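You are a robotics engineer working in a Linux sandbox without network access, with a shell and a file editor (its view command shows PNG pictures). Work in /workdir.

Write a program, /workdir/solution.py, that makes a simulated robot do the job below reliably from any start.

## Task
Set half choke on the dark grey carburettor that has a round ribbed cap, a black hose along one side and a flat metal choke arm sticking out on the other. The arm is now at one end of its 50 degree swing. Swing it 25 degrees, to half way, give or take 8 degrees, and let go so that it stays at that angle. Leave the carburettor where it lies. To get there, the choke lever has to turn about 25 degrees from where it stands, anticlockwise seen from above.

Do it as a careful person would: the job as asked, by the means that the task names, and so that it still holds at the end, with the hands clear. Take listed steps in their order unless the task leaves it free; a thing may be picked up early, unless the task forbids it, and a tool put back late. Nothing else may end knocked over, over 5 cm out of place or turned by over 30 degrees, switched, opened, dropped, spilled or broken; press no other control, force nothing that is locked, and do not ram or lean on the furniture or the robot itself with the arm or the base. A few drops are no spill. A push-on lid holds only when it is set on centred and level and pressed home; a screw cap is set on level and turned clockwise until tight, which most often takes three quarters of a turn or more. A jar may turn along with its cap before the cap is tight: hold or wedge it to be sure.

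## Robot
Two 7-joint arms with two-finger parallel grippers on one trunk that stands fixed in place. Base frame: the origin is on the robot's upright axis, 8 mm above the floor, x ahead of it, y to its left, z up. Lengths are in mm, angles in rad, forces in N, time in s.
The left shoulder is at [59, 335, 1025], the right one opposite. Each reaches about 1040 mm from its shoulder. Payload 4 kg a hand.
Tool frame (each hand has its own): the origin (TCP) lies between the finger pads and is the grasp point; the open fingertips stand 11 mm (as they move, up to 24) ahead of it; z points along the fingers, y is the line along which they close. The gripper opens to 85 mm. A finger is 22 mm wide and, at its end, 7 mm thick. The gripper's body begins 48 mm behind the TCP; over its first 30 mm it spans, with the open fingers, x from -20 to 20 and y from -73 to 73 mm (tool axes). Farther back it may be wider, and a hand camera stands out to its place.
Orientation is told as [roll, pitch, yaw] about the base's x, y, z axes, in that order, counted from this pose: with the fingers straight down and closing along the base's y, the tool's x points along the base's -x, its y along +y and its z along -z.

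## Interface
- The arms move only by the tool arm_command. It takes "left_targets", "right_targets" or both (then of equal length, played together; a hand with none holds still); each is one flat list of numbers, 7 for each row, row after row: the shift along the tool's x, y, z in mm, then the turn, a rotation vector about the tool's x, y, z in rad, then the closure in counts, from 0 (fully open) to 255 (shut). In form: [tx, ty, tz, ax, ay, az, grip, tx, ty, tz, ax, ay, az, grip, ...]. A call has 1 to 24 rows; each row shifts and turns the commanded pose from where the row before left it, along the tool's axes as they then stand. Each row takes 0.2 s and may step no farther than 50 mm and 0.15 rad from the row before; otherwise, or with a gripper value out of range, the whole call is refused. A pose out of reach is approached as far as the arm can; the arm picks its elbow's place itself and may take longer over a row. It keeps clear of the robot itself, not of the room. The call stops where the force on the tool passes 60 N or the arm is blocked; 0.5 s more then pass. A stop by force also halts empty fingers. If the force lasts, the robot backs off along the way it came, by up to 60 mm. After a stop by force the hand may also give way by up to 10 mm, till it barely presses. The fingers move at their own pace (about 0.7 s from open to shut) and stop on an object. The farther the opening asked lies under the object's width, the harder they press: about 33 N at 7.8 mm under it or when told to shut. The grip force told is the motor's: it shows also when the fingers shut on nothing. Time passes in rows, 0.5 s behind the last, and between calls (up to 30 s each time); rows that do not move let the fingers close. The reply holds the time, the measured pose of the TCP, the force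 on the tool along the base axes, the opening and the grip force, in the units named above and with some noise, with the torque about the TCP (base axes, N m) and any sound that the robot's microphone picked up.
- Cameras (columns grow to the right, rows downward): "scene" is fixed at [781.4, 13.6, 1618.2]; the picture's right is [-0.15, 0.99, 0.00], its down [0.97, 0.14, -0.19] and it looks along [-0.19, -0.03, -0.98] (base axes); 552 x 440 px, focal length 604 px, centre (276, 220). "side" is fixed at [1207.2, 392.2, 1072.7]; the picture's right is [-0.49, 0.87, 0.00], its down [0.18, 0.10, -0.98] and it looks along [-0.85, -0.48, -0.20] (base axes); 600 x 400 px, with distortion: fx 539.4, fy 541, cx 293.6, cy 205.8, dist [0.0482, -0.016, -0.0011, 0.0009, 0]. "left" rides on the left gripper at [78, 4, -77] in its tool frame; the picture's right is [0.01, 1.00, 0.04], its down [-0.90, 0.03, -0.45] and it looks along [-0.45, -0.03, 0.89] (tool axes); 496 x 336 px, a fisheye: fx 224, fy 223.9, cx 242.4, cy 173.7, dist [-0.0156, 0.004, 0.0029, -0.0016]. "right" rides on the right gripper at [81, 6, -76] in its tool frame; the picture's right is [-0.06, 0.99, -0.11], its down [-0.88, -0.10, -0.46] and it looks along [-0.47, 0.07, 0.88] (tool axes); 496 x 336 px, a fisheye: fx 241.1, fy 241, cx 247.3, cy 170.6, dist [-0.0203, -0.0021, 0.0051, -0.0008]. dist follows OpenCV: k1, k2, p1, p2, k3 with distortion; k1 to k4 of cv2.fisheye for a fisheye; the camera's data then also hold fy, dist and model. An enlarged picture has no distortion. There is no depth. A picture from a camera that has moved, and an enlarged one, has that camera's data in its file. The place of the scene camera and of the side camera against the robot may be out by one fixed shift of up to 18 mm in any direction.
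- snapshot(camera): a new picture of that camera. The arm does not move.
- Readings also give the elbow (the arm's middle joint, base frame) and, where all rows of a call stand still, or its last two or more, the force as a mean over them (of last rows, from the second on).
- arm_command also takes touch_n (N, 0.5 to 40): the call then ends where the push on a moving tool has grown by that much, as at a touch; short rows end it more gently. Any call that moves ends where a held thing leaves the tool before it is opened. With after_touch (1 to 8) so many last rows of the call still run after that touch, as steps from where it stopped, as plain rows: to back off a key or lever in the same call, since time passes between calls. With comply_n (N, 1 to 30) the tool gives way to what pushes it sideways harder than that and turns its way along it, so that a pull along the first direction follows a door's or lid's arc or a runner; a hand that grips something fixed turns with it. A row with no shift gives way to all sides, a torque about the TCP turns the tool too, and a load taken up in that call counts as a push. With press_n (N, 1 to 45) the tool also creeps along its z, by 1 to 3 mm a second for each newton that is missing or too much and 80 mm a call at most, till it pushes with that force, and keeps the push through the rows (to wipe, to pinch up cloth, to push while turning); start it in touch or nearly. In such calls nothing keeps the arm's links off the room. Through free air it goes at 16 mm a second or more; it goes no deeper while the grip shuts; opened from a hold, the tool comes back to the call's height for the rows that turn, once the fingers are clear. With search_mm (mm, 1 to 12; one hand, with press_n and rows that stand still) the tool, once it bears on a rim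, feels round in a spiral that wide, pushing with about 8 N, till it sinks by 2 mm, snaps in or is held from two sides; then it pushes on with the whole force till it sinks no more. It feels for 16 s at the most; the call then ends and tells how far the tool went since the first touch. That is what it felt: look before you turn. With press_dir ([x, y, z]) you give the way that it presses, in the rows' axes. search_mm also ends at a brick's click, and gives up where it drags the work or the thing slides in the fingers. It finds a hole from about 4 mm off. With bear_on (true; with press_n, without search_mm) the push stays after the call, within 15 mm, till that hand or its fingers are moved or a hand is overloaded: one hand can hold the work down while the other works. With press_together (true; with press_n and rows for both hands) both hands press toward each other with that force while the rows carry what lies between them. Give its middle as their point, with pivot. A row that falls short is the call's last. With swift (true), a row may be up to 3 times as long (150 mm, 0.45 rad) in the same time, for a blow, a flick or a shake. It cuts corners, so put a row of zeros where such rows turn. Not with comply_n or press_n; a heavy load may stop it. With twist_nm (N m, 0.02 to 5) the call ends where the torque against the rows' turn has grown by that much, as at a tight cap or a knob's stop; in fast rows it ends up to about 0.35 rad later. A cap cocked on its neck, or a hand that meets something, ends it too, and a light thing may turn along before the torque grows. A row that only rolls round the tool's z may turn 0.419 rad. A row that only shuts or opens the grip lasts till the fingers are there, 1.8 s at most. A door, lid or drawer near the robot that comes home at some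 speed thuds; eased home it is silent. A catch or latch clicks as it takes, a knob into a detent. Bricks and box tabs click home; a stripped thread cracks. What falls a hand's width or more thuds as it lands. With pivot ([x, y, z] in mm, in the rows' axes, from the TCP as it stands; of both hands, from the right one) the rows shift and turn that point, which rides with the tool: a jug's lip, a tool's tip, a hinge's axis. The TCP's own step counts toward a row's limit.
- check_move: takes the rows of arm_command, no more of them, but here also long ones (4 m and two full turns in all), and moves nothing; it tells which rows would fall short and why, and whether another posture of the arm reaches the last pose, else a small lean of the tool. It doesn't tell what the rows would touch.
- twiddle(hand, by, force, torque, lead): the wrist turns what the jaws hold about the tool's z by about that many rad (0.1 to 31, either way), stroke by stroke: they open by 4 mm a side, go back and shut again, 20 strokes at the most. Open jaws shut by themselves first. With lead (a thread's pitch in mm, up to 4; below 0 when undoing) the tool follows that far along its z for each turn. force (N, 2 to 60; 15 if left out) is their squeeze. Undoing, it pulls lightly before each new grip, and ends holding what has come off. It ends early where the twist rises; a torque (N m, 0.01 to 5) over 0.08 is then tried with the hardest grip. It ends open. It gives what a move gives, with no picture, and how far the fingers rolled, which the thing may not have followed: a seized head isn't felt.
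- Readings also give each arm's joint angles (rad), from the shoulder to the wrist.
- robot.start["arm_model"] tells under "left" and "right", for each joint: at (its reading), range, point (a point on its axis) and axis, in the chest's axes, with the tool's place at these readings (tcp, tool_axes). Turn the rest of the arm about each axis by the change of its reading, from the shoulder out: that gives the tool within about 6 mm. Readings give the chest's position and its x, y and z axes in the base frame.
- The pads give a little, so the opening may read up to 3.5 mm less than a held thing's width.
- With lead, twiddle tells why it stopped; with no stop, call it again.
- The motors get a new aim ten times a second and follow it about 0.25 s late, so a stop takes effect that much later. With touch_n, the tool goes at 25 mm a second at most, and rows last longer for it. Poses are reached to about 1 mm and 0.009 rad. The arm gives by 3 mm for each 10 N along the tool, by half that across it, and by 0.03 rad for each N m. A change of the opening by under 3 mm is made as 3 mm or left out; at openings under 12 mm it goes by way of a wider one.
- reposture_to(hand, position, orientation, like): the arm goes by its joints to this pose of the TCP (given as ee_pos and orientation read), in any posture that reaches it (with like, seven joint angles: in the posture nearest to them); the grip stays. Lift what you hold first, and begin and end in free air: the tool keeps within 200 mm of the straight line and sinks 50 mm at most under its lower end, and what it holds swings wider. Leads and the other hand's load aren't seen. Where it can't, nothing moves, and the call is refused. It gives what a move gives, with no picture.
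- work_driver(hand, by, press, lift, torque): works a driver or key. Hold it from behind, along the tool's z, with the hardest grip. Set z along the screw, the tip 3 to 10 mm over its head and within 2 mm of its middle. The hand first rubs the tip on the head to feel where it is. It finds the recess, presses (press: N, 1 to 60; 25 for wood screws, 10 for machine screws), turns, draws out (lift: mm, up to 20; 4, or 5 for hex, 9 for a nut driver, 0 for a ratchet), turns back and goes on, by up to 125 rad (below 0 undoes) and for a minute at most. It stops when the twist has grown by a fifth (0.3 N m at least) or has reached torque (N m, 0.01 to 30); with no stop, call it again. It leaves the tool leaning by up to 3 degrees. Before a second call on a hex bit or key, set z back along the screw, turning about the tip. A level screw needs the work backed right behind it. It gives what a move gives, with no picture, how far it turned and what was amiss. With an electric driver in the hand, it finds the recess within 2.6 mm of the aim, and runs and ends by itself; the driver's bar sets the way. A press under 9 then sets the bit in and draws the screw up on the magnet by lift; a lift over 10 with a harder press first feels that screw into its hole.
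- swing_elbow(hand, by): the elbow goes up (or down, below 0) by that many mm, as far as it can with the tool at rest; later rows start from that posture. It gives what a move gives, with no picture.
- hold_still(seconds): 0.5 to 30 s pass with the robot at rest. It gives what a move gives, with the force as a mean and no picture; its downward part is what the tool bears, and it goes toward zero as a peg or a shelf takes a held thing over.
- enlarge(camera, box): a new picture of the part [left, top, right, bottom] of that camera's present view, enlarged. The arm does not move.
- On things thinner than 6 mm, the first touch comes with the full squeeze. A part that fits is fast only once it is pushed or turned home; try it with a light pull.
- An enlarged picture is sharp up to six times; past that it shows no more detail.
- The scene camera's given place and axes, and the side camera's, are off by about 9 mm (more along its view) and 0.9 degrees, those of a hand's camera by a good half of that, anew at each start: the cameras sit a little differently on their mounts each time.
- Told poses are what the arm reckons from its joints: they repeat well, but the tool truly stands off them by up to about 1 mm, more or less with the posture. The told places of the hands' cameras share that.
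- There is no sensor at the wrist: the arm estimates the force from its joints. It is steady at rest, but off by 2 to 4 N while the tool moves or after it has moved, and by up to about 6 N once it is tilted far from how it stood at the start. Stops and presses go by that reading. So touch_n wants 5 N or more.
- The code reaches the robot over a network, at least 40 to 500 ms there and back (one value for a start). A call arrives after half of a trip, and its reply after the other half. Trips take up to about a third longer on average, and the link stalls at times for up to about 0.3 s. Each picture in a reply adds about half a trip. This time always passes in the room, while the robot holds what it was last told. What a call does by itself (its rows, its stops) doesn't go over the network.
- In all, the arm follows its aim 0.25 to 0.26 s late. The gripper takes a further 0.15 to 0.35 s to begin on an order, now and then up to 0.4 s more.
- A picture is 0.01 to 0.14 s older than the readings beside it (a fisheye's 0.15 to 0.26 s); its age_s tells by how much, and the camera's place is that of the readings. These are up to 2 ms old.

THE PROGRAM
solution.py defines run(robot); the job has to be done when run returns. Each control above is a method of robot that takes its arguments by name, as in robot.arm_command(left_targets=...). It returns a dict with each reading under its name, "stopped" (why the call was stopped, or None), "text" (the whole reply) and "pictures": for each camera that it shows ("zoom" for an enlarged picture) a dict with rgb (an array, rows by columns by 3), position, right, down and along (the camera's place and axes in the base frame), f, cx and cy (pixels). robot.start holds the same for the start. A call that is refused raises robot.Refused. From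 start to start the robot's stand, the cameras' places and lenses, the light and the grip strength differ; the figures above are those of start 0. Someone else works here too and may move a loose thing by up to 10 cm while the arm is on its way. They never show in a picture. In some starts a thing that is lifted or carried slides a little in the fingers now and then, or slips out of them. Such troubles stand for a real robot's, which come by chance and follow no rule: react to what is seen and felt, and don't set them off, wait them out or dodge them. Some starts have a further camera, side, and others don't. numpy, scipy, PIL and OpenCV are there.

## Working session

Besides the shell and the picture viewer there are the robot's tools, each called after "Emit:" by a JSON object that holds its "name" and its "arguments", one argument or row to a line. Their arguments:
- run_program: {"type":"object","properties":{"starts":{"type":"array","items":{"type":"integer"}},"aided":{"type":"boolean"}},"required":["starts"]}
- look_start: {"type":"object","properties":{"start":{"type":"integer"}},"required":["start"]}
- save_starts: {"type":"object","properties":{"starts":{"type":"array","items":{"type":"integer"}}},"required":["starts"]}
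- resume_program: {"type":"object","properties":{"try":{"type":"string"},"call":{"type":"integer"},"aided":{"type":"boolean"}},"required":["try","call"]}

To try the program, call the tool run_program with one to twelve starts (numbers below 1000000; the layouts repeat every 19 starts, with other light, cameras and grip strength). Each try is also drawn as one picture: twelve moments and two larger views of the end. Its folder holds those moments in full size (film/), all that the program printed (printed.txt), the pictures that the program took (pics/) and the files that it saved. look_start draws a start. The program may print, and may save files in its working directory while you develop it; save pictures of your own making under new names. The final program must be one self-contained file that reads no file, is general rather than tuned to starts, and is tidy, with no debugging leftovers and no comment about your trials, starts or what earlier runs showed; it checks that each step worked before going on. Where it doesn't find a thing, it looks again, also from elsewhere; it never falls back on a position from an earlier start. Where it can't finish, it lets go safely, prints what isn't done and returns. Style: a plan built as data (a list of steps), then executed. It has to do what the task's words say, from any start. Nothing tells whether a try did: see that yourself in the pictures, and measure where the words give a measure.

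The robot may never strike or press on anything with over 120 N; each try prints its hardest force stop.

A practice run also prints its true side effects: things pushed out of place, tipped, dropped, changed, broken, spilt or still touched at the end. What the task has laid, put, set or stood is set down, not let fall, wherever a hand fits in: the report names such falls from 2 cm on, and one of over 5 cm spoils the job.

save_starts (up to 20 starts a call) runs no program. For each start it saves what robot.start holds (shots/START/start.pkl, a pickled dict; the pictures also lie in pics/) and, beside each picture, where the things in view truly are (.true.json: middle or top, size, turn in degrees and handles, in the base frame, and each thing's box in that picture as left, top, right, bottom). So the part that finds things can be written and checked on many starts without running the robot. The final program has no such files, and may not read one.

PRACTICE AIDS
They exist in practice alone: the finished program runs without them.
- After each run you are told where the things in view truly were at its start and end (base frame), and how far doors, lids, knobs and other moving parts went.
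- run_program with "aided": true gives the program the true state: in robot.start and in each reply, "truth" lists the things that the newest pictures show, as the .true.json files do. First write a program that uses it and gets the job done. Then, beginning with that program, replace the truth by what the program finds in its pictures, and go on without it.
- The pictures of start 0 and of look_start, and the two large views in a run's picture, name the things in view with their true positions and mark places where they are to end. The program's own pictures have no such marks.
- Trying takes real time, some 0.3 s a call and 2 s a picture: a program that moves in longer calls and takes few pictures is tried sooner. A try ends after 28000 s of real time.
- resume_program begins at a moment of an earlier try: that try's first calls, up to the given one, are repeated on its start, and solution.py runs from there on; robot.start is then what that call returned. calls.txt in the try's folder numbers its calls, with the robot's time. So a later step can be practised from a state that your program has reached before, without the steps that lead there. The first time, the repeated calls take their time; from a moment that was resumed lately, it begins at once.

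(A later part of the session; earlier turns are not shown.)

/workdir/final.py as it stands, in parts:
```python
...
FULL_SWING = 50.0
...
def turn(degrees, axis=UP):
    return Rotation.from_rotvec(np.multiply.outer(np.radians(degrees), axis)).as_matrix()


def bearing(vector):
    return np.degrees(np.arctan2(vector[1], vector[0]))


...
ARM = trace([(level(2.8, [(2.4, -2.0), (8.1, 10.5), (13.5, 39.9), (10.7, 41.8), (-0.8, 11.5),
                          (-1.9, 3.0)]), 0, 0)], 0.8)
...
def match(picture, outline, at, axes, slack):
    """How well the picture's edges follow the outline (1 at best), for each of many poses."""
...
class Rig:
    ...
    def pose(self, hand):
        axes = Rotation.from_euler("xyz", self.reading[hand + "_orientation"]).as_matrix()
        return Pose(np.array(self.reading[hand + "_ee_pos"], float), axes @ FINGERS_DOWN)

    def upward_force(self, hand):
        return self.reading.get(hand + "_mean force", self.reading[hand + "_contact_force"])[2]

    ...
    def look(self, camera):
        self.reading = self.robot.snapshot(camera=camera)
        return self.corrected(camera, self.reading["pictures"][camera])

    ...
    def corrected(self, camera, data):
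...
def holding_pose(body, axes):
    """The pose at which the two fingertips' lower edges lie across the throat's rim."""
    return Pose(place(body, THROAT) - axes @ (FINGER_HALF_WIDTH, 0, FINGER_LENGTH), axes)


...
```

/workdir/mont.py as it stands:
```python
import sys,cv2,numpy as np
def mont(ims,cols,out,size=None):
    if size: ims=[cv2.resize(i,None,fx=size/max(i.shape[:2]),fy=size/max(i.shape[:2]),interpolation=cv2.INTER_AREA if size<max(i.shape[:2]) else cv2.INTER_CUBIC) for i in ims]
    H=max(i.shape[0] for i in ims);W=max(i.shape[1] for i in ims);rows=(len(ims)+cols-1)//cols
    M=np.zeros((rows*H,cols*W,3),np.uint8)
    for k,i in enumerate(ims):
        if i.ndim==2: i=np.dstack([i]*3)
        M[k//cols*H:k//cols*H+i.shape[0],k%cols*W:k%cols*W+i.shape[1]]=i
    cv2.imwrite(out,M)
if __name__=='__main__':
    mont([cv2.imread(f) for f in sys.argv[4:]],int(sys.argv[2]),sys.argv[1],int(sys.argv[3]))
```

```bash
cd /workdir && cat > harness.py <<'E'


# ======== practice harness
import time as _t
_run = run
class _Spy:
    def __init__(s, r):
        s._r = r; s.start = r.start; s.Refused = r.Refused; s.truth = {}; s.last = r.start; s.note(r.start); s.n = 0
    def note(s, r):
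        t = r.get('truth')
        if t:
            if isinstance(t, dict): t = t.get('things', t)
            for th in t: s.truth[th['name']] = th
    def __getattr__(s, n):
        f = getattr(s._r, n)
        def g(**k):
            r = f(**k); s.note(r); s.last = r; s.n += 1; return r
        return g
def _wrap(cls, name, say):
    f = getattr(cls, name)
    def g(self, *a, **k):
        try: return f(self, *a, **k)
        finally: say(self, *a)
    setattr(cls, name, g)
def _state(tag):
    def say(j, *a):
        r = j.rig.robot; L = r.truth.get('choke lever'); o = f"{tag} c{r.n} t{r.last['time_s']:.0f}"
        if j.body is not None:
            o += f" yaw {bearing(j.body.axes[:,0]):.1f} ang {j.angle if j.angle is None else round(j.angle,1)}"
            o += f" true {L['now']} d{np.round(j.body.at-L['pivot'],1)}" if L else f" {np.round(j.body.at,1)}"
        print(o)
    return say
_wrap(Job, 'look_from_above', _state('look'))
_wrap(Job, 'read_choke', _state('read'))
_wrap(Job, 'stroke', lambda j, g, s: print(' stroke', round(g, 1), s))
_wrap(Job, 'bear_down', lambda j: print(' bear F', j.rig.upward_force(j.holder), 'dz', round(j.rig.pose(j.holder).at[2] - holding_pose(j.body, j.hold_axes).at[2], 1)))
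_ca = choose_attitudes
def choose_attitudes(*a):
    t = _t.process_time(); o = _ca(*a)
    print(' att', [(round(bearing(x[:, 2])), round(np.degrees(np.arccos(-x[2, 2])))) for x in o], f"{_t.process_time()-t:.1f}s")
    return o
def run(robot):
    _run(_Spy(robot))
E
cat final.py harness.py > solution.py
```

```text
(no output)
```

Emit:
{"name": "run_program", "arguments": {
  "starts": [0,4],
  "aided": true
}}

```text
start 0: the program crashed; ended at 24 s after 6 calls; force stops 0; side effects: none; picture: runs/008_start0/film.png
truly, at the start (base frame, mm): choke lever middle [809.0, -1.0, 830.0], turned to 0.0 degrees (shut 0.0, open 50.0); ribbed carburettor cap middle [777.0, -40.0, 804.0], turned -86.0 degrees; idle screw middle [804.0, -66.0, 812.0], turned to 0.0 degrees (shut 0.0, open 720.0); choke plate middle [840.0, -38.0, 829.0], turned to 0.0 degrees (shut 0.0, open 85.0); slide in the throat middle [830.0, -38.0, 804.0], slid to 0.0 (shut 0.0, open 1.0); lever-choke carburettor middle [833.0, -34.0, 808.0], turned -86.0 degrees; wire brush middle [893.0, 317.0, 792.0], turned -66.0 degrees
truly, at the end (base frame, mm): choke lever middle [809.0, -1.0, 830.0], turned to 0.0 degrees (shut 0.0, open 50.0); ribbed carburettor cap middle [777.0, -40.0, 804.0], turned -86.0 degrees; idle screw middle [804.0, -66.0, 812.0], turned to 0.0 degrees (shut 0.0, open 720.0); choke plate middle [840.0, -38.0, 829.0], turned to 0.0 degrees (shut 0.0, open 85.0); slide in the throat middle [830.0, -38.0, 804.0], slid to 0.0 (shut 0.0, open 1.0); lever-choke carburettor middle [833.0, -34.0, 808.0], turned -86.0 degrees; wire brush middle [893.0, 317.0, 792.0], turned -66.0 degrees
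truly, parts that move: choke lever turns from 0 (shut) to 50 (open) degrees: 0 at the start, 0 to 0 on the way, 0 at the end; idle screw turns from 0 (shut) to 720 (open) degrees: 0 at the start, 0 to 0 on the way, 0 at the end; choke plate turns from 0 (shut) to 85 (open) degrees: 0 at the start, 0 to 0 on the way, 0 at the end; slide in the throat slides from 0 (shut) to 1 (open) mm: 0 at the start, 0 to 0 on the way, 0 at the end
Traceback (most recent call last):
  File "solution.py", line 752, in run
    _run(_Spy(robot))
    ~~~~^^^^^^^^^^^^^
  File "solution.py", line 700, in run
    step(job)
    ~~~~^^^^^
  File "solution.py", line 614, in ready_hands
    self.take_roles("left" if arm_way[1] > 0 else "right")
    ~~~~~~~~~~~~~~~^^^^^^^^^^^^^^^^^^^^^^^^^^^^^^^^^^^^^^^
  File "solution.py", line 541, in take_roles
    picture, tool = rig.look(worker), rig.pose(worker)
                                      ~~~~~~~~^^^^^^^^
  File "solution.py", line 332, in pose
    axes = Rotation.from_euler("xyz", self.reading[hand + "_orientation"]).as_matrix()
                                      ~~~~~~~~~~~~^^^^^^^^^^^^^^^^^^^^^^^
KeyError: 'left_orientation'

start 4: the program crashed; ended at 24 s after 6 calls; force stops 0; side effects: none; picture: runs/008_start4/film.png
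truly, at the start (base frame, mm): choke lever middle [799.0, -22.0, 828.0], turned to 0.0 degrees (shut 0.0, open 50.0); ribbed carburettor cap middle [765.0, -59.0, 802.0], turned -89.0 degrees; idle screw middle [789.0, -87.0, 810.0], turned to 0.0 degrees (shut 0.0, open 720.0); choke plate middle [827.0, -60.0, 827.0], turned to 0.0 degrees (shut 0.0, open 85.0); slide in the throat middle [817.0, -60.0, 802.0], slid to 0.0 (shut 0.0, open 1.0)
truly, at the end (base frame, mm): choke lever middle [799.0, -22.0, 828.0], turned to 0.0 degrees (shut 0.0, open 50.0); idle screw middle [789.0, -87.0, 810.0], turned to 0.0 degrees (shut 0.0, open 720.0); ribbed carburettor cap middle [765.0, -59.0, 802.0], turned -89.0 degrees; choke plate middle [827.0, -60.0, 827.0], turned to 0.0 degrees (shut 0.0, open 85.0); slide in the throat middle [817.0, -60.0, 802.0], slid to 0.0 (shut 0.0, open 1.0); lever-choke carburettor middle [821.0, -56.0, 806.0], turned -89.0 degrees; wire brush middle [902.0, 278.0, 791.0], turned -63.0 degrees
truly, parts that move: choke lever turns from 0 (shut) to 50 (open) degrees: 0 at the start, 0 to 0 on the way, 0 at the end; idle screw turns from 0 (shut) to 720 (open) degrees: 0 at the start, 0 to 0 on the way, 0 at the end; choke plate turns from 0 (shut) to 85 (open) degrees: 0 at the start, 0 to 0 on the way, 0 at the end; slide in the throat slides from 0 (shut) to 1 (open) mm: 0 at the start, 0 to 0 on the way, 0 at the end
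Traceback (most recent call last):
  File "solution.py", line 752, in run
    _run(_Spy(robot))
    ~~~~^^^^^^^^^^^^^
  File "solution.py", line 700, in run
    step(job)
    ~~~~^^^^^
  File "solution.py", line 614, in ready_hands
    self.take_roles("left" if arm_way[1] > 0 else "right")
    ~~~~~~~~~~~~~~~^^^^^^^^^^^^^^^^^^^^^^^^^^^^^^^^^^^^^^^
  File "solution.py", line 541, in take_roles
    picture, tool = rig.look(worker), rig.pose(worker)
                                      ~~~~~~~~^^^^^^^^
  File "solution.py", line 332, in pose
    axes = Rotation.from_euler("xyz", self.reading[hand + "_orientation"]).as_matrix()
                                      ~~~~~~~~~~~~^^^^^^^^^^^^^^^^^^^^^^^
KeyError: 'left_orientation'
```

```bash
cd /workdir && python3 - <<'E'
s=open('final.py').read()
s=s.replace('''        self.reading = self.robot.snapshot(camera=camera)
        return self.corrected(camera, self.reading["pictures"][camera])''','''        return self.corrected(camera, self.robot.snapshot(camera=camera)["pictures"][camera])''')
open('final.py','w').write(s)
E
cat final.py harness.py > solution.py
```

```text
(no output)
```

Emit:
{"name": "run_program", "arguments": {
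  "starts": [0,4],
  "aided": true
}}

```text
start 0: the program crashed; ended at 34 s after 11 calls; force stops 0; side effects: none; picture: runs/009_start0/film.png
truly, at the start (base frame, mm): choke lever middle [809.0, -1.0, 830.0], turned to 0.0 degrees (shut 0.0, open 50.0); ribbed carburettor cap middle [777.0, -40.0, 804.0], turned -86.0 degrees; idle screw middle [804.0, -66.0, 812.0], turned to 0.0 degrees (shut 0.0, open 720.0); choke plate middle [840.0, -38.0, 829.0], turned to 0.0 degrees (shut 0.0, open 85.0); slide in the throat middle [830.0, -38.0, 804.0], slid to 0.0 (shut 0.0, open 1.0); lever-choke carburettor middle [833.0, -34.0, 808.0], turned -86.0 degrees; wire brush middle [893.0, 317.0, 792.0], turned -66.0 degrees
truly, at the end (base frame, mm): choke lever middle [809.0, -1.0, 830.0], turned to 0.0 degrees (shut 0.0, open 50.0); ribbed carburettor cap middle [777.0, -40.0, 804.0], turned -86.0 degrees; idle screw middle [804.0, -66.0, 812.0], turned to 0.0 degrees (shut 0.0, open 720.0); choke plate middle [840.0, -38.0, 829.0], turned to 0.0 degrees (shut 0.0, open 85.0); slide in the throat middle [830.0, -38.0, 804.0], slid to 0.0 (shut 0.0, open 1.0); lever-choke carburettor middle [833.0, -34.0, 808.0], turned -86.0 degrees; wire brush middle [893.0, 317.0, 792.0], turned -66.0 degrees
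truly, parts that move: choke lever turns from 0 (shut) to 50 (open) degrees: 0 at the start, 0 to 0 on the way, 0 at the end; idle screw turns from 0 (shut) to 720 (open) degrees: 0 at the start, 0 to 0 on the way, 0 at the end; choke plate turns from 0 (shut) to 85 (open) degrees: 0 at the start, 0 to 0 on the way, 0 at the end; slide in the throat slides from 0 (shut) to 1 (open) mm: 0 at the start, 0 to 0 on the way, 0 at the end
Traceback (most recent call last):
  File "solution.py", line 751, in run
    _run(_Spy(robot))
    ~~~~^^^^^^^^^^^^^
  File "solution.py", line 699, in run
    step(job)
    ~~~~^^^^^
  File "solution.py", line 616, in inspect
    self.look_from_above(135, (170, 170, 70))
    ~~~~~~~~~~~~~~~~~~~~^^^^^^^^^^^^^^^^^^^^^
  File "solution.py", line 731, in g
    finally: say(self, *a)
             ~~~^^^^^^^^^^
  File "solution.py", line 735, in say
    r = j.rig.robot; L = r.truth.get('choke lever'); o = f"{tag} c{r.n} t{r.last['time_s']:.0f}"
                                                                          ~~~~~~^^^^^^^^^^
KeyError: 'time_s'

start 4: the program crashed; ended at 34 s after 11 calls; force stops 0; side effects: none; picture: runs/009_start4/film.png
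truly, at the start (base frame, mm): choke lever middle [799.0, -22.0, 828.0], turned to 0.0 degrees (shut 0.0, open 50.0); ribbed carburettor cap middle [765.0, -59.0, 802.0], turned -89.0 degrees; idle screw middle [789.0, -87.0, 810.0], turned to 0.0 degrees (shut 0.0, open 720.0); choke plate middle [827.0, -60.0, 827.0], turned to 0.0 degrees (shut 0.0, open 85.0); slide in the throat middle [817.0, -60.0, 802.0], slid to 0.0 (shut 0.0, open 1.0)
truly, at the end (base frame, mm): choke lever middle [799.0, -22.0, 828.0], turned to 0.0 degrees (shut 0.0, open 50.0); idle screw middle [789.0, -87.0, 810.0], turned to 0.0 degrees (shut 0.0, open 720.0); ribbed carburettor cap middle [765.0, -59.0, 802.0], turned -89.0 degrees; choke plate middle [827.0, -60.0, 827.0], turned to 0.0 degrees (shut 0.0, open 85.0); slide in the throat middle [817.0, -60.0, 802.0], slid to 0.0 (shut 0.0, open 1.0); lever-choke carburettor middle [821.0, -56.0, 806.0], turned -89.0 degrees; wire brush middle [902.0, 278.0, 791.0], turned -63.0 degrees
truly, parts that move: choke lever turns from 0 (shut) to 50 (open) degrees: 0 at the start, 0 to 0 on the way, 0 at the end; idle screw turns from 0 (shut) to 720 (open) degrees: 0 at the start, 0 to 0 on the way, 0 at the end; choke plate turns from 0 (shut) to 85 (open) degrees: 0 at the start, 0 to 0 on the way, 0 at the end; slide in the throat slides from 0 (shut) to 1 (open) mm: 0 at the start, 0 to 0 on the way, 0 at the end
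Traceback (most recent call last):
  File "solution.py", line 751, in run
    _run(_Spy(robot))
    ~~~~^^^^^^^^^^^^^
  File "solution.py", line 699, in run
    step(job)
    ~~~~^^^^^
  File "solution.py", line 616, in inspect
    self.look_from_above(135, (170, 170, 70))
    ~~~~~~~~~~~~~~~~~~~~^^^^^^^^^^^^^^^^^^^^^
  File "solution.py", line 731, in g
    finally: say(self, *a)
             ~~~^^^^^^^^^^
  File "solution.py", line 735, in say
    r = j.rig.robot; L = r.truth.get('choke lever'); o = f"{tag} c{r.n} t{r.last['time_s']:.0f}"
                                                                          ~~~~~~^^^^^^^^^^
KeyError: 'time_s'
```

```bash
cd /workdir && sed -i "s/r.last\['time_s'\]/j.rig.reading['time_s']/" harness.py && cat final.py harness.py > solution.py
```

```text
(no output)
```

Emit:
{"name": "run_program", "arguments": {
  "starts": [0],
  "aided": true
}}

```text
start 0: the program ran to its end; ended at 96 s after 42 calls; force stops 0; side effects: none; picture: runs/010_start0/film.png
truly, at the start (base frame, mm): choke lever middle [809.0, -1.0, 830.0], turned to 0.0 degrees (shut 0.0, open 50.0); ribbed carburettor cap middle [777.0, -40.0, 804.0], turned -86.0 degrees; idle screw middle [804.0, -66.0, 812.0], turned to 0.0 degrees (shut 0.0, open 720.0); choke plate middle [840.0, -38.0, 829.0], turned to 0.0 degrees (shut 0.0, open 85.0); slide in the throat middle [830.0, -38.0, 804.0], slid to 0.0 (shut 0.0, open 1.0); lever-choke carburettor middle [833.0, -34.0, 808.0], turned -86.0 degrees; wire brush middle [893.0, 317.0, 792.0], turned -66.0 degrees
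truly, at the end (base frame, mm): choke lever middle [801.0, -1.0, 830.0], turned to 23.7 degrees (shut 0.0, open 50.0); ribbed carburettor cap middle [778.0, -40.0, 804.0], turned -86.0 degrees; idle screw middle [804.0, -66.0, 812.0], turned to 0.0 degrees (shut 0.0, open 720.0); choke plate middle [840.0, -38.0, 829.0], turned to 40.4 degrees (shut 0.0, open 85.0); slide in the throat middle [830.0, -38.0, 804.0], slid to 0.0 (shut 0.0, open 1.0); lever-choke carburettor middle [834.0, -34.0, 808.0], turned -86.0 degrees; wire brush middle [893.0, 317.0, 792.0], turned -66.0 degrees
truly, parts that move: choke lever turns from 0 (shut) to 50 (open) degrees: 0 at the start, 0 to 23.7 on the way, 23.7 at the end; idle screw turns from 0 (shut) to 720 (open) degrees: 0 at the start, 0 to 0 on the way, 0 at the end; choke plate turns from 0 (shut) to 85 (open) degrees: 0 at the start, 0 to 40.4 on the way, 40.4 at the end; slide in the throat slides from 0 (shut) to 1 (open) mm: 0 at the start, 0 to 0 on the way, 0 at the end
look c10 t28 yaw 4.4 ang None true 0.0 d[-0.3  0.6 -0.5]
look c13 t33 yaw 4.4 ang None true 0.0 d[-0.2  0.4 -0.7]
 att [(-71, 55), (68, 55)] 0.3s
read c18 t46 yaw 4.5 ang 0.6 true 0.0 d[-0.3  1.3 -0.6]
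 bear F 14.0 dz 0.3
read c21 t50 yaw 4.4 ang 0.6 true 0.0 d[-0.2  1.5 -1.5]
 stroke 16.0 1
read c28 t64 yaw 4.5 ang 17.6 true 17.1 d[ 0.1  1.2 -0.5]
 stroke 23.4 1
read c35 t77 yaw 4.5 ang 24.2 true 23.7 d[ 0.1  1.4 -0.7]
look c41 t90 yaw 4.4 ang 24.2 true 23.7 d[ 0.1  0.5 -0.5]
Half choke is set: the arm stands at 23.6 degrees.
```

View /workdir/runs/010_start0/film.png

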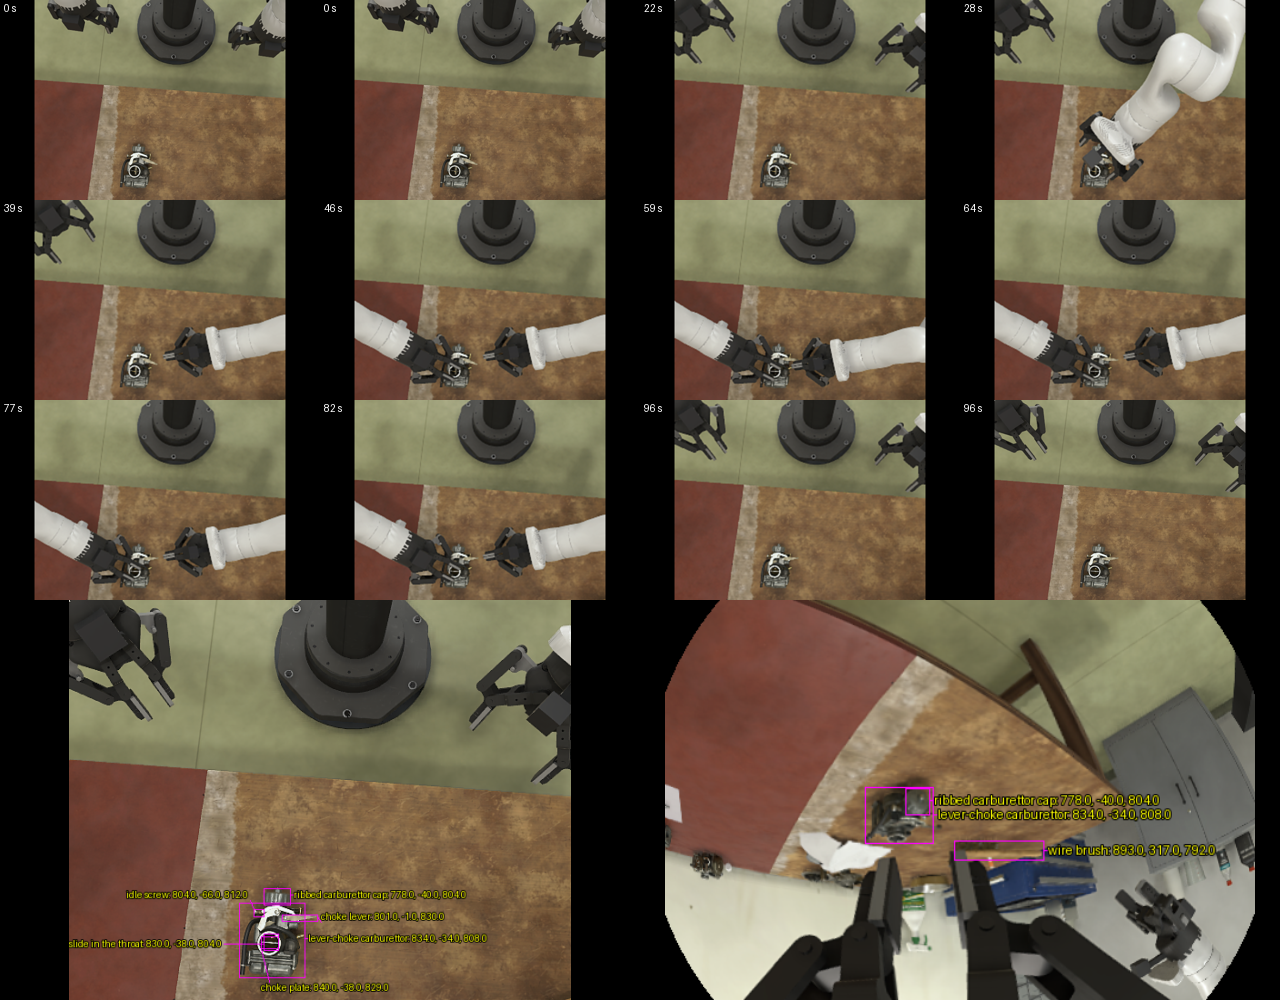

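```bash
cd /workdir && ls runs/010_start0/pics/*.png; python3 mont.py my/m.png 4 400 $(ls runs/010_start0/pics/*zoom*.png); cut -c1-150 runs/010_start0/calls.txt | head -50
```

```text
runs/010_start0/pics/000_left.png
runs/010_start0/pics/000_right.png
runs/010_start0/pics/000_scene.png
runs/010_start0/pics/000_side.png
runs/010_start0/pics/001_scene.png
runs/010_start0/pics/002_zoom.png
runs/010_start0/pics/008_left.png
runs/010_start0/pics/009_zoom.png
runs/010_start0/pics/012_left.png
runs/010_start0/pics/013_zoom.png
runs/010_start0/pics/015_left.png
runs/010_start0/pics/017_zoom.png
runs/010_start0/pics/023_left.png
runs/010_start0/pics/024_zoom.png
runs/010_start0/pics/026_left.png
runs/010_start0/pics/027_zoom.png
runs/010_start0/pics/036_left.png
runs/010_start0/pics/037_zoom.png
runs/010_start0/pics/045_left.png
runs/010_start0/pics/046_zoom.png
runs/010_start0/pics/053_left.png
runs/010_start0/pics/054_zoom.png
1 0.2 s snapshot
2 1.9 s enlarge
3 8.0 s reposture_to
4 21.9 s reposture_to
5 23.3 s arm_command
6 23.6 s snapshot
7 24.2 s enlarge
8 28.1 s arm_command
9 28.5 s snapshot
10 30.4 s enlarge
11 32.9 s arm_command
12 33.2 s snapshot
13 35.0 s enlarge
14 39.4 s arm_command
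15 43.9 s arm_command
16 45.7 s arm_command
17 46.1 s snapshot
18 46.6 s enlarge
19 50.2 s arm_command
20 50.6 s snapshot
21 51.0 s enlarge
22 53.3 s arm_command
23 55.7 s arm_command
24 59.2 s arm_command
25 61.0 s arm_command
26 64.4 s arm_command
27 64.8 s snapshot
28 65.3 s enlarge
29 67.4 s arm_command
30 69.9 s arm_command
31 72.3 s arm_command
32 74.2 s arm_command
33 76.8 s arm_command
34 77.1 s snapshot
35 77.7 s enlarge
36 81.1 s arm_command
37 82.5 s arm_command
38 86.1 s arm_command
39 90.5 s arm_command
40 90.8 s snapshot
41 92.3 s enlarge
42 96.2 s arm_command
```

View /workdir/my/m.png

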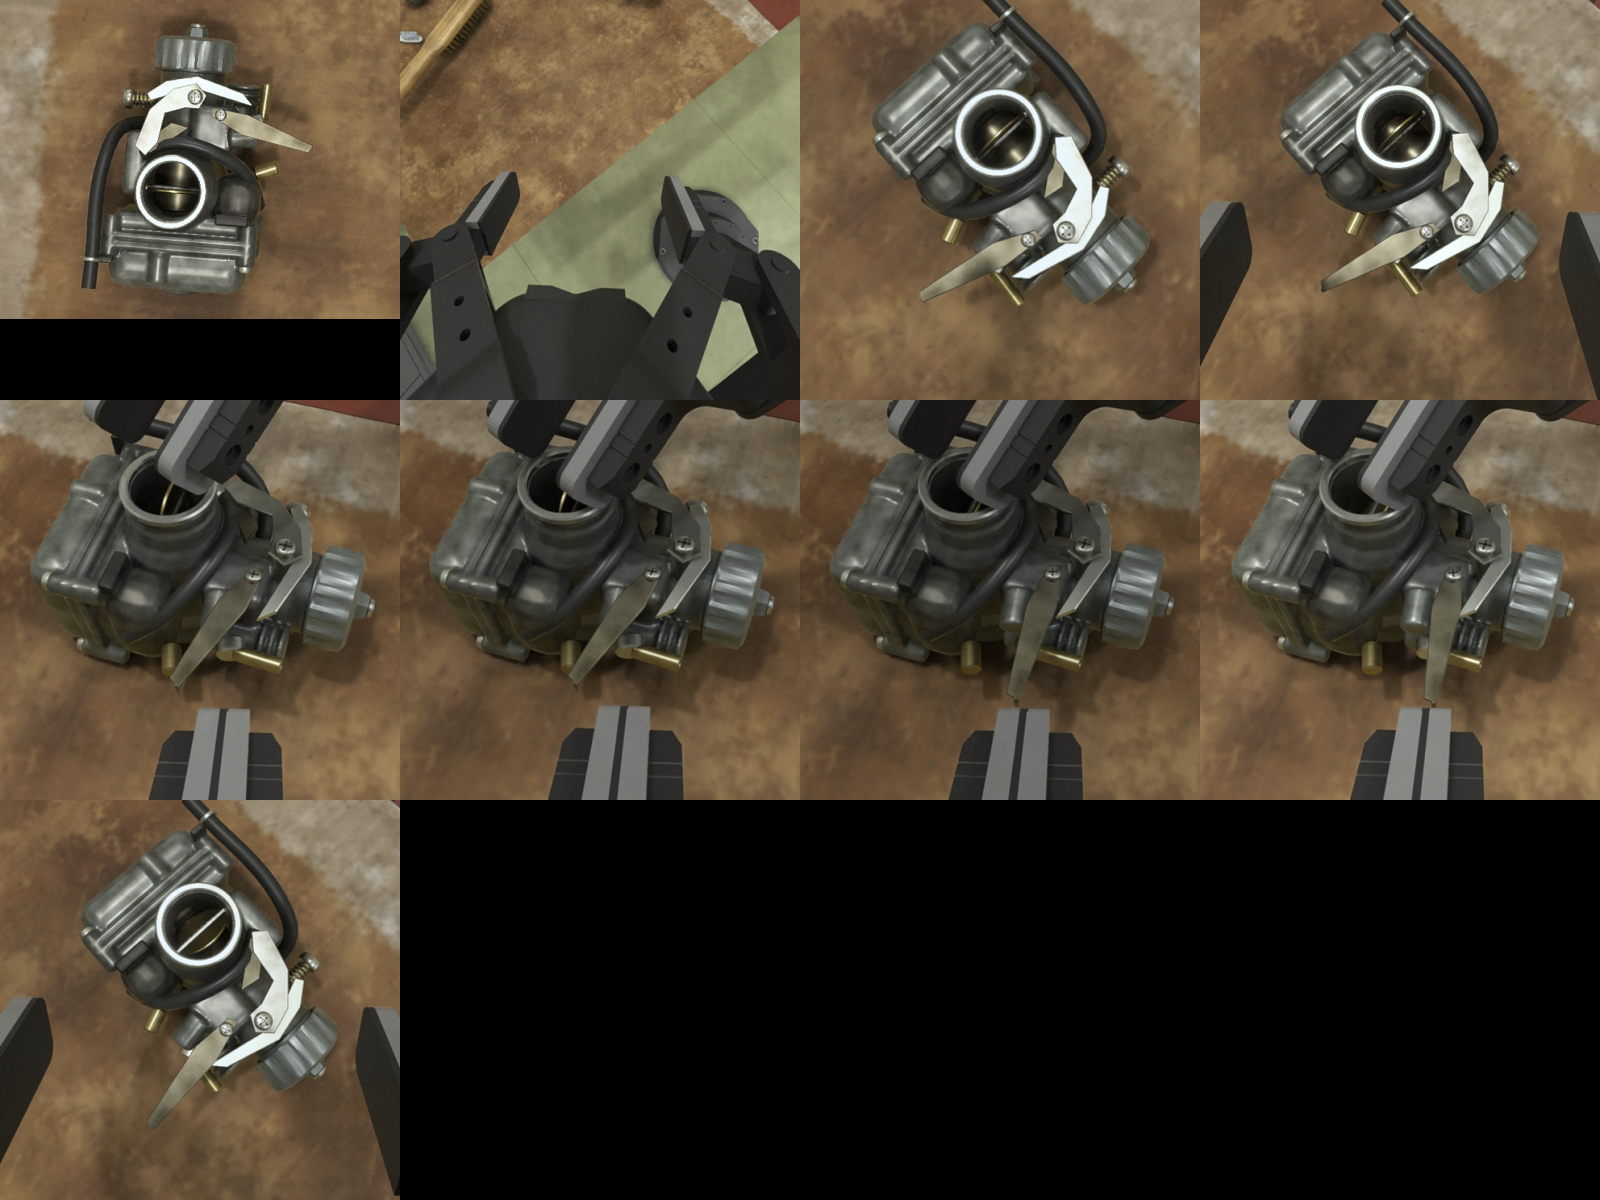

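```bash
cd /workdir && python3 - <<'E'
s=open('harness.py').read()
s=s.replace("def run(robot):",'''_sc = []
_tr = track
def track(*a):
    o = _tr(*a); _sc.append(f"T{o[0]:.2f}"); return o
_ch = choke_angle
def choke_angle(picture, body):
    angles = np.arange(-6, FULL_SWING + 6, 0.2)
    scores = match(picture, ARM, body.at, body.axes @ turn(angles), slack=0.4)
    a = angles[scores.argmax()]
    _sc.append(f"A{scores.max():.2f}/{scores[abs(angles - a) > 4].max():.2f}")
    return _ch(picture, body)
def run(robot):''').replace("        print(o)\n","        print(o, *_sc); _sc.clear()\n")
open('harness.py','w').write(s)
E
cat final.py harness.py > solution.py
```

```text
(no output)
```

Emit:
{"name": "run_program", "arguments": {
  "starts": [1,2,3,4,8,9],
  "aided": true
}}

```text
start 1: the program ran to its end; ended at 87 s after 42 calls; force stops 0; side effects: none; picture: runs/011_start1/film.png
truly, at the start (base frame, mm): choke lever middle [808.0, -89.0, 846.0], turned to 0.0 degrees (shut 0.0, open 50.0); ribbed carburettor cap middle [771.0, -123.0, 820.0], turned -94.0 degrees; idle screw middle [793.0, -153.0, 828.0], turned to 0.0 degrees (shut 0.0, open 720.0); choke plate middle [833.0, -130.0, 845.0], turned to 0.0 degrees (shut 0.0, open 85.0); slide in the throat middle [823.0, -128.0, 820.0], slid to 0.0 (shut 0.0, open 1.0); lever-choke carburettor middle [827.0, -125.0, 824.0], turned -94.0 degrees; wire brush middle [887.0, 261.0, 809.0], turned -110.0 degrees
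truly, at the end (base frame, mm): choke lever middle [798.0, -88.0, 846.0], turned to 27.1 degrees (shut 0.0, open 50.0); ribbed carburettor cap middle [771.0, -123.0, 820.0], turned -94.0 degrees; idle screw middle [793.0, -153.0, 829.0], turned to 0.0 degrees (shut 0.0, open 720.0); choke plate middle [833.0, -130.0, 845.0], turned to 46.1 degrees (shut 0.0, open 85.0); slide in the throat middle [823.0, -128.0, 820.0], slid to 0.0 (shut 0.0, open 1.0); lever-choke carburettor middle [827.0, -125.0, 824.0], turned -94.0 degrees; wire brush middle [887.0, 261.0, 809.0], turned -110.0 degrees
truly, parts that move: choke lever turns from 0 (shut) to 50 (open) degrees: 0 at the start, 0 to 27.1 on the way, 27.1 at the end; idle screw turns from 0 (shut) to 720 (open) degrees: 0 at the start, 0 to 0 on the way, 0 at the end; choke plate turns from 0 (shut) to 85 (open) degrees: 0 at the start, 0 to 46.1 on the way, 46.1 at the end; slide in the throat slides from 0 (shut) to 1 (open) mm: 0 at the start, 0 to 0 on the way, 0 at the end
look c10 t27 yaw -4.0 ang None true 0.0 d[ 0.  -2.4 -0.3]
look c13 t31 yaw -4.0 ang None true 0.0 d[ 0.1 -1.2 -0.4]
 att [(-66, 55), (72, 60)] 0.3s
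read c18 t42 yaw -3.5 ang 0.4 true 0.0 d[-0.1 -0.8  1. ] A0.86/0.25 T0.51 A0.76/0.31
 bear F 11.64 dz -0.8
read c21 t45 yaw -3.5 ang 0.4 true 0.0 d[-0.1 -1.  -0.2] T0.42 A0.76/0.29
 stroke 16.0 1
read c28 t58 yaw -3.6 ang 13.6 true 13.6 d[-0.3 -1.  -0.8] T0.43 A0.63/0.16
 stroke 27.4 1
read c35 t70 yaw -3.5 ang 26.6 true 27.1 d[-0.1 -0.9 -0.4] T0.42 A0.70/0.18
look c41 t82 yaw -4.0 ang 26.6 true 27.1 d[ 0.2 -1.  -0.3]
Half choke is set: the arm stands at 27.4 degrees.

start 2: the program ran to its end; ended at 100 s after 42 calls; force stops 0; side effects: none; picture: runs/011_start2/film.png
truly, at the start (base frame, mm): choke lever middle [807.0, 62.0, 833.0], turned to 0.0 degrees (shut 0.0, open 50.0); ribbed carburettor cap middle [777.0, 22.0, 808.0], turned -83.0 degrees; idle screw middle [804.0, -3.0, 816.0], turned to 0.0 degrees (shut 0.0, open 720.0); wire brush middle [844.0, 366.0, 796.0], turned -40.0 degrees; choke plate middle [839.0, 27.0, 833.0], turned to 0.0 degrees (shut 0.0, open 85.0); slide in the throat middle [829.0, 27.0, 808.0], slid to 0.0 (shut 0.0, open 1.0); lever-choke carburettor middle [832.0, 31.0, 812.0], turned -83.0 degrees
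truly, at the end (base frame, mm): choke lever middle [798.0, 62.0, 833.0], turned to 23.3 degrees (shut 0.0, open 50.0); ribbed carburettor cap middle [777.0, 22.0, 808.0], turned -83.0 degrees; idle screw middle [804.0, -3.0, 816.0], turned to 0.0 degrees (shut 0.0, open 720.0); choke plate middle [839.0, 27.0, 833.0], turned to 39.7 degrees (shut 0.0, open 85.0); slide in the throat middle [829.0, 27.0, 808.0], slid to 0.0 (shut 0.0, open 1.0); lever-choke carburettor middle [832.0, 31.0, 812.0], turned -83.0 degrees; wire brush middle [844.0, 366.0, 796.0], turned -40.0 degrees
truly, parts that move: choke lever turns from 0 (shut) to 50 (open) degrees: 0 at the start, 0 to 23.3 on the way, 23.3 at the end; idle screw turns from 0 (shut) to 720 (open) degrees: 0 at the start, 0 to 0 on the way, 0 at the end; choke plate turns from 0 (shut) to 85 (open) degrees: 0 at the start, 0 to 39.7 on the way, 39.7 at the end; slide in the throat slides from 0 (shut) to 1 (open) mm: 0 at the start, 0 to 0 on the way, 0 at the end
look c10 t34 yaw 6.8 ang None true 0.0 d[-1.3  0.9 -1.1]
look c13 t38 yaw 6.8 ang None true 0.0 d[-0.7  0.8 -1.6]
 att [(-72, 55), (67, 55)] 0.3s
read c18 t51 yaw 6.9 ang 0.2 true 0.0 d[-0.3  1.5 -1.3] A0.89/0.28 T0.43 A0.78/0.28
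 bear F 12.76 dz 0.8
read c21 t55 yaw 6.8 ang 0.2 true 0.0 d[-0.3  1.4 -1.7] T0.35 A0.80/0.27
 stroke 16.0 1
read c28 t69 yaw 6.8 ang 18.0 true 17.8 d[-0.4  1.6 -1.6] T0.37 A0.84/0.26
 stroke 23.0 1
read c35 t81 yaw 6.8 ang 23.6 true 23.3 d[-0.4  1.4 -1.7] T0.36 A0.75/0.16
look c41 t94 yaw 6.8 ang 23.6 true 23.3 d[-0.5  0.7 -1.7]
Half choke is set: the arm stands at 23.8 degrees.

start 3: the program ran to its end; ended at 84 s after 42 calls; force stops 0; side effects: none; picture: runs/011_start3/film.png
truly, at the start (base frame, mm): choke lever middle [746.0, 80.0, 837.0], turned to 0.0 degrees (shut 0.0, open 50.0); wire brush middle [746.0, 408.0, 800.0], turned -83.0 degrees; ribbed carburettor cap middle [716.0, 40.0, 811.0], turned -83.0 degrees; idle screw middle [743.0, 15.0, 819.0], turned to 0.0 degrees (shut 0.0, open 720.0); choke plate middle [778.0, 45.0, 836.0], turned to 0.0 degrees (shut 0.0, open 85.0); slide in the throat middle [768.0, 45.0, 811.0], slid to 0.0 (shut 0.0, open 1.0); lever-choke carburettor middle [771.0, 49.0, 815.0], turned -83.0 degrees
truly, at the end (base frame, mm): choke lever middle [737.0, 80.0, 837.0], turned to 24.3 degrees (shut 0.0, open 50.0); ribbed carburettor cap middle [716.0, 40.0, 811.0], turned -83.0 degrees; choke plate middle [778.0, 46.0, 836.0], turned to 41.2 degrees (shut 0.0, open 85.0); wire brush middle [746.0, 408.0, 800.0], turned -83.0 degrees; idle screw middle [743.0, 15.0, 820.0], turned to 0.0 degrees (shut 0.0, open 720.0); slide in the throat middle [768.0, 45.0, 811.0], slid to 0.0 (shut 0.0, open 1.0); lever-choke carburettor middle [771.0, 49.0, 815.0], turned -83.0 degrees
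truly, parts that move: choke lever turns from 0 (shut) to 50 (open) degrees: 0 at the start, 0 to 24.3 on the way, 24.3 at the end; idle screw turns from 0 (shut) to 720 (open) degrees: 0 at the start, 0 to 0 on the way, 0 at the end; choke plate turns from 0 (shut) to 85 (open) degrees: 0 at the start, 0 to 41.2 on the way, 41.2 at the end; slide in the throat slides from 0 (shut) to 1 (open) mm: 0 at the start, 0 to 0 on the way, 0 at the end
look c10 t27 yaw 6.9 ang None true 0.0 d[-0.2 -0.2 -0.3]
look c13 t31 yaw 6.9 ang None true 0.0 d[-0.1 -0.2 -0.6]
 att [(-67, 50), (80, 55)] 0.4s
read c18 t42 yaw 7.1 ang 0.2 true 0.0 d[-0.4  0.5  0.2] A0.87/0.26 T0.50 A0.76/0.16
 bear F 8.9 dz -0.2
read c21 t45 yaw 7.0 ang 0.4 true 0.0 d[-0.4  0.5 -0.8] T0.45 A0.76/0.16
 stroke 16.0 1
read c28 t57 yaw 7.1 ang 16.8 true 16.7 d[-0.4  0.5 -1. ] T0.44 A0.77/0.21
 stroke 24.2 1
read c35 t68 yaw 7.1 ang 24.4 true 24.3 d[-0.3  0.5 -0.9] T0.44 A0.76/0.17
look c41 t79 yaw 6.8 ang 24.4 true 24.3 d[ 0.  -0.  -0.4]
Half choke is set: the arm stands at 24.6 degrees.

start 4: the program ran to its end; ended at 97 s after 42 calls; force stops 0; side effects: none; picture: runs/011_start4/film.png
truly, at the start (base frame, mm): choke lever middle [799.0, -22.0, 828.0], turned to 0.0 degrees (shut 0.0, open 50.0); ribbed carburettor cap middle [765.0, -59.0, 802.0], turned -89.0 degrees; idle screw middle [789.0, -87.0, 810.0], turned to 0.0 degrees (shut 0.0, open 720.0); choke plate middle [827.0, -60.0, 827.0], turned to 0.0 degrees (shut 0.0, open 85.0); slide in the throat middle [817.0, -60.0, 802.0], slid to 0.0 (shut 0.0, open 1.0)
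truly, at the end (base frame, mm): choke lever middle [789.0, -21.0, 828.0], turned to 25.4 degrees (shut 0.0, open 50.0); idle screw middle [789.0, -87.0, 811.0], turned to 0.0 degrees (shut 0.0, open 720.0); ribbed carburettor cap middle [765.0, -59.0, 802.0], turned -90.0 degrees; choke plate middle [827.0, -60.0, 827.0], turned to 43.2 degrees (shut 0.0, open 85.0); slide in the throat middle [817.0, -60.0, 802.0], slid to 0.0 (shut 0.0, open 1.0); lever-choke carburettor middle [821.0, -56.0, 806.0], turned -90.0 degrees; wire brush middle [902.0, 278.0, 791.0], turned -63.0 degrees
truly, parts that move: choke lever turns from 0 (shut) to 50 (open) degrees: 0 at the start, 0 to 25.4 on the way, 25.4 at the end; idle screw turns from 0 (shut) to 720 (open) degrees: 0 at the start, 0 to 0 on the way, 0 at the end; choke plate turns from 0 (shut) to 85 (open) degrees: 0 at the start, 0 to 43.2 on the way, 43.2 at the end; slide in the throat slides from 0 (shut) to 1 (open) mm: 0 at the start, 0 to 0 on the way, 0 at the end
look c10 t28 yaw 0.4 ang None true 0.0 d[-0.2  0.5  0.6]
look c13 t33 yaw 0.4 ang None true 0.0 d[0.  0.4 0.2]
 att [(-72, 55), (72, 55)] 0.3s
read c18 t45 yaw 0.6 ang 0.8 true 0.0 d[-0.3  1.   1.2] A0.85/0.26 T0.49 A0.81/0.23
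 bear F 10.24 dz -0.9
read c21 t50 yaw 0.6 ang 0.8 true 0.0 d[-0.4  1.   0.2] T0.42 A0.80/0.24
 stroke 16.0 1
read c28 t64 yaw 0.7 ang 15.4 true 14.9 d[-0.3  0.9  0.3] T0.45 A0.77/0.20
 stroke 25.6 1
read c35 t77 yaw 0.7 ang 25.8 true 25.4 d[-0.2  0.9  0.2] T0.44 A0.77/0.16
look c41 t90 yaw 0.4 ang 25.8 true 25.4 d[ 0.  -0.4  0.2]
Half choke is set: the arm stands at 26.2 degrees.

start 8: the program ran to its end; ended at 83 s after 42 calls; force stops 0; side effects: none; picture: runs/011_start8/film.png
truly, at the start (base frame, mm): choke lever middle [759.0, 41.0, 827.0], turned to 0.0 degrees (shut 0.0, open 50.0); idle screw middle [750.0, -24.0, 810.0], turned to 0.0 degrees (shut 0.0, open 720.0); ribbed carburettor cap middle [725.0, 4.0, 802.0], turned -89.0 degrees; choke plate middle [788.0, 3.0, 827.0], turned to 0.0 degrees (shut 0.0, open 85.0); slide in the throat middle [778.0, 3.0, 802.0], slid to 0.0 (shut 0.0, open 1.0); lever-choke carburettor middle [781.0, 7.0, 806.0], turned -89.0 degrees
truly, at the end (base frame, mm): choke lever middle [749.0, 41.0, 827.0], turned to 26.8 degrees (shut 0.0, open 50.0); idle screw middle [750.0, -24.0, 810.0], turned to 0.0 degrees (shut 0.0, open 720.0); ribbed carburettor cap middle [725.0, 4.0, 802.0], turned -89.0 degrees; choke plate middle [788.0, 3.0, 827.0], turned to 45.5 degrees (shut 0.0, open 85.0); slide in the throat middle [778.0, 3.0, 802.0], slid to 0.0 (shut 0.0, open 1.0); lever-choke carburettor middle [781.0, 7.0, 806.0], turned -89.0 degrees; wire brush middle [859.0, 412.0, 790.0], turned -79.0 degrees
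truly, parts that move: choke lever turns from 0 (shut) to 50 (open) degrees: 0 at the start, 0 to 26.8 on the way, 26.8 at the end; idle screw turns from 0 (shut) to 720 (open) degrees: 0 at the start, 0 to 0 on the way, 0 at the end; choke plate turns from 0 (shut) to 85 (open) degrees: 0 at the start, 0 to 45.5 on the way, 45.5 at the end; slide in the throat slides from 0 (shut) to 1 (open) mm: 0 at the start, 0 to 0 on the way, 0 at the end
look c10 t26 yaw 0.6 ang None true 0.0 d[ 0.1 -0.  -0.5]
look c13 t30 yaw 0.6 ang None true 0.0 d[ 0.  -0.1 -0.6]
 att [(-69, 50), (77, 55)] 0.4s
read c18 t41 yaw 0.9 ang 0.6 true 0.0 d[0.1 0.5 0.5] A0.88/0.27 T0.50 A0.78/0.20
 bear F 11.17 dz -0.5
read c21 t44 yaw 0.9 ang 0.6 true 0.0 d[0.  0.5 0.5] T0.43 A0.80/0.20
 stroke 16.0 1
read c28 t56 yaw 0.9 ang 15.6 true 15.5 d[0.1 0.5 0.1] T0.43 A0.80/0.17
 stroke 25.4 1
read c35 t67 yaw 1.0 ang 27.0 true 26.8 d[0.1 0.4 0.3] T0.42 A0.74/0.20
look c41 t78 yaw 0.6 ang 27.0 true 26.8 d[ 0.  -0.2 -0.6]
Half choke is set: the arm stands at 27.4 degrees.

start 9: the program ran to its end; ended at 99 s after 42 calls; force stops 0; side effects: none; picture: runs/011_start9/film.png
truly, at the start (base frame, mm): choke lever middle [778.0, 37.0, 847.0], turned to 0.0 degrees (shut 0.0, open 50.0); ribbed carburettor cap middle [745.0, -1.0, 822.0], turned -89.0 degrees; idle screw middle [770.0, -28.0, 830.0], turned to 0.0 degrees (shut 0.0, open 720.0); choke plate middle [807.0, -1.0, 847.0], turned to 0.0 degrees (shut 0.0, open 85.0); slide in the throat middle [797.0, -1.0, 822.0], slid to 0.0 (shut 0.0, open 1.0)
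truly, at the end (base frame, mm): choke lever middle [769.0, 37.0, 847.0], turned to 25.5 degrees (shut 0.0, open 50.0); idle screw middle [770.0, -28.0, 830.0], turned to 0.0 degrees (shut 0.0, open 720.0); ribbed carburettor cap middle [745.0, -1.0, 822.0], turned -89.0 degrees; wire brush middle [826.0, 365.0, 810.0], turned -121.0 degrees; choke plate middle [807.0, -1.0, 847.0], turned to 43.4 degrees (shut 0.0, open 85.0); slide in the throat middle [797.0, -1.0, 822.0], slid to 0.0 (shut 0.0, open 1.0); lever-choke carburettor middle [801.0, 3.0, 826.0], turned -89.0 degrees
truly, parts that move: choke lever turns from 0 (shut) to 50 (open) degrees: 0 at the start, 0 to 25.5 on the way, 25.5 at the end; idle screw turns from 0 (shut) to 720 (open) degrees: 0 at the start, 0 to 0 on the way, 0 at the end; choke plate turns from 0 (shut) to 85 (open) degrees: 0 at the start, 0 to 43.4 on the way, 43.4 at the end; slide in the throat slides from 0 (shut) to 1 (open) mm: 0 at the start, 0 to 0 on the way, 0 at the end
look c10 t28 yaw 1.8 ang None true 0.0 d[ 0.1  0.8 -1.8]
look c13 t33 yaw 1.8 ang None true 0.0 d[ 0.5  1.  -2.1]
 att [(-69, 50), (76, 60)] 0.4s
read c18 t46 yaw 2.3 ang -0.2 true 0.0 d[ 0.5  1.2 -2.3] A0.89/0.28 T0.46 A0.81/0.17
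 bear F 14.44 dz 1.4
read c21 t51 yaw 1.9 ang 0.0 true 0.0 d[ 0.6  1.3 -2.6] T0.43 A0.79/0.18
 stroke 16.0 1
read c28 t66 yaw 2.0 ang 15.8 true 15.7 d[ 0.7  1.5 -2.6] T0.43 A0.82/0.26
 stroke 25.2 1
read c35 t79 yaw 2.2 ang 25.0 true 25.5 d[ 0.7  1.3 -2.6] T0.42 A0.76/0.20
look c41 t92 yaw 1.8 ang 25.0 true 25.5 d[ 0.7  1.  -1.9]
Half choke is set: the arm stands at 25.8 degrees.
```

```bash
cd /workdir && cat > tp.py <<'E'
import pickle, numpy as np, final as F, sys
from multiprocessing import Pool
class R: start=pickle.load(open('shots/0/start.pkl','rb'))
rig=F.Rig(R)
def one(a):
    x,y,yaw=a
    body=F.Pose(np.array([x,y,830.]),F.turn(yaw))
    w='left' if (body.axes@F.turn(12.5)@F.ARM_WAY)[1]>0 else 'right'
    try:
        o=F.choose_attitudes(rig,w,body)
        return '/'.join(f"{round(F.bearing(x[:,2]))},{round(np.degrees(np.arccos(-x[2,2])))}" for x in o).ljust(15)
    except F.Setback: return '--'.ljust(15)
    except Exception as e: return type(e).__name__.ljust(15)
if __name__=='__main__':
  with Pool(2) as p:
    for yaw in (-25,0,25):
        print('yaw',yaw)
        for x in (630,730,805,860,905):
            print(x,*p.map(one,[(x,y,yaw) for y in (-270,-170,-50,60,160)]))
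    print(*zip(range(-180,180,30),p.map(one,[(780,-50,y) for y in range(-180,180,30)])))
E
OMP_NUM_THREADS=1 python3 tp.py
```

```text
yaw -25
630 -82,50/67,55    -81,50/71,55    -74,45/82,55    -71,45/85,55    -67,45/91,55   
730 -67,55/71,55    -72,50/74,55    -75,50/78,55    -67,45/86,55    -70,45/81,55   
805 -44,55/65,60    -49,50/67,60    -57,45/71,60    -65,45/73,60    -63,45/69,60   
860 --              -37,55/62,60    -46,50/60,60    -44,45/61,60    -47,45/52,60   
905 --              --              -34,55/54,60    -38,50/50,60    -37,45/45,60   
yaw 0
630 -87,55/67,50    -81,50/76,50    -74,50/82,55    -66,50/90,55    -57,50/96,55   
730 -72,60/71,55    -77,50/74,55    -70,50/83,55    -67,50/81,55    -60,50/81,60   
805 -54,60/65,60    -64,60/67,55    -67,55/71,60    -70,55/68,60    -68,55/64,60   
860 --              -52,60/57,60    -56,60/60,60    -59,60/56,60    -57,60/47,60   
905 --              --              -49,60/49,60    -48,55/45,60    --             
yaw 25
630 -77,55/72,50    -76,55/76,50    -74,55/82,50    -66,50/95,50    -57,50/96,55   
730 -77,60/66,50    -77,55/74,50    -70,55/83,50    -67,55/81,55    -65,55/76,55   
805 -59,60/65,60    -69,60/67,55    -72,55/66,55    -70,55/68,60    -68,60/59,60   
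860 -42,60/55,60    -52,60/57,60    -61,60/55,55    -64,60/51,60    -62,60/47,60   
905 --              -41,60/46,60    -49,60/49,60    -53,60/40,60    --             
(-180, '67,55/-83,50   ') (-150, '72,55/-68,55   ') (-120, '77,60/-43,60   ') (-90, '--             ') (-60, '-58,40/52,60   ') (-30, '-63,45/77,60   ') (0, '-73,55/72,55   ') (30, '-73,55/72,55   ') (60, '-43,60/77,60   ') (90, '--             ') (120, '57,55/-83,60   ') (150, '62,55/-83,55   ')
```

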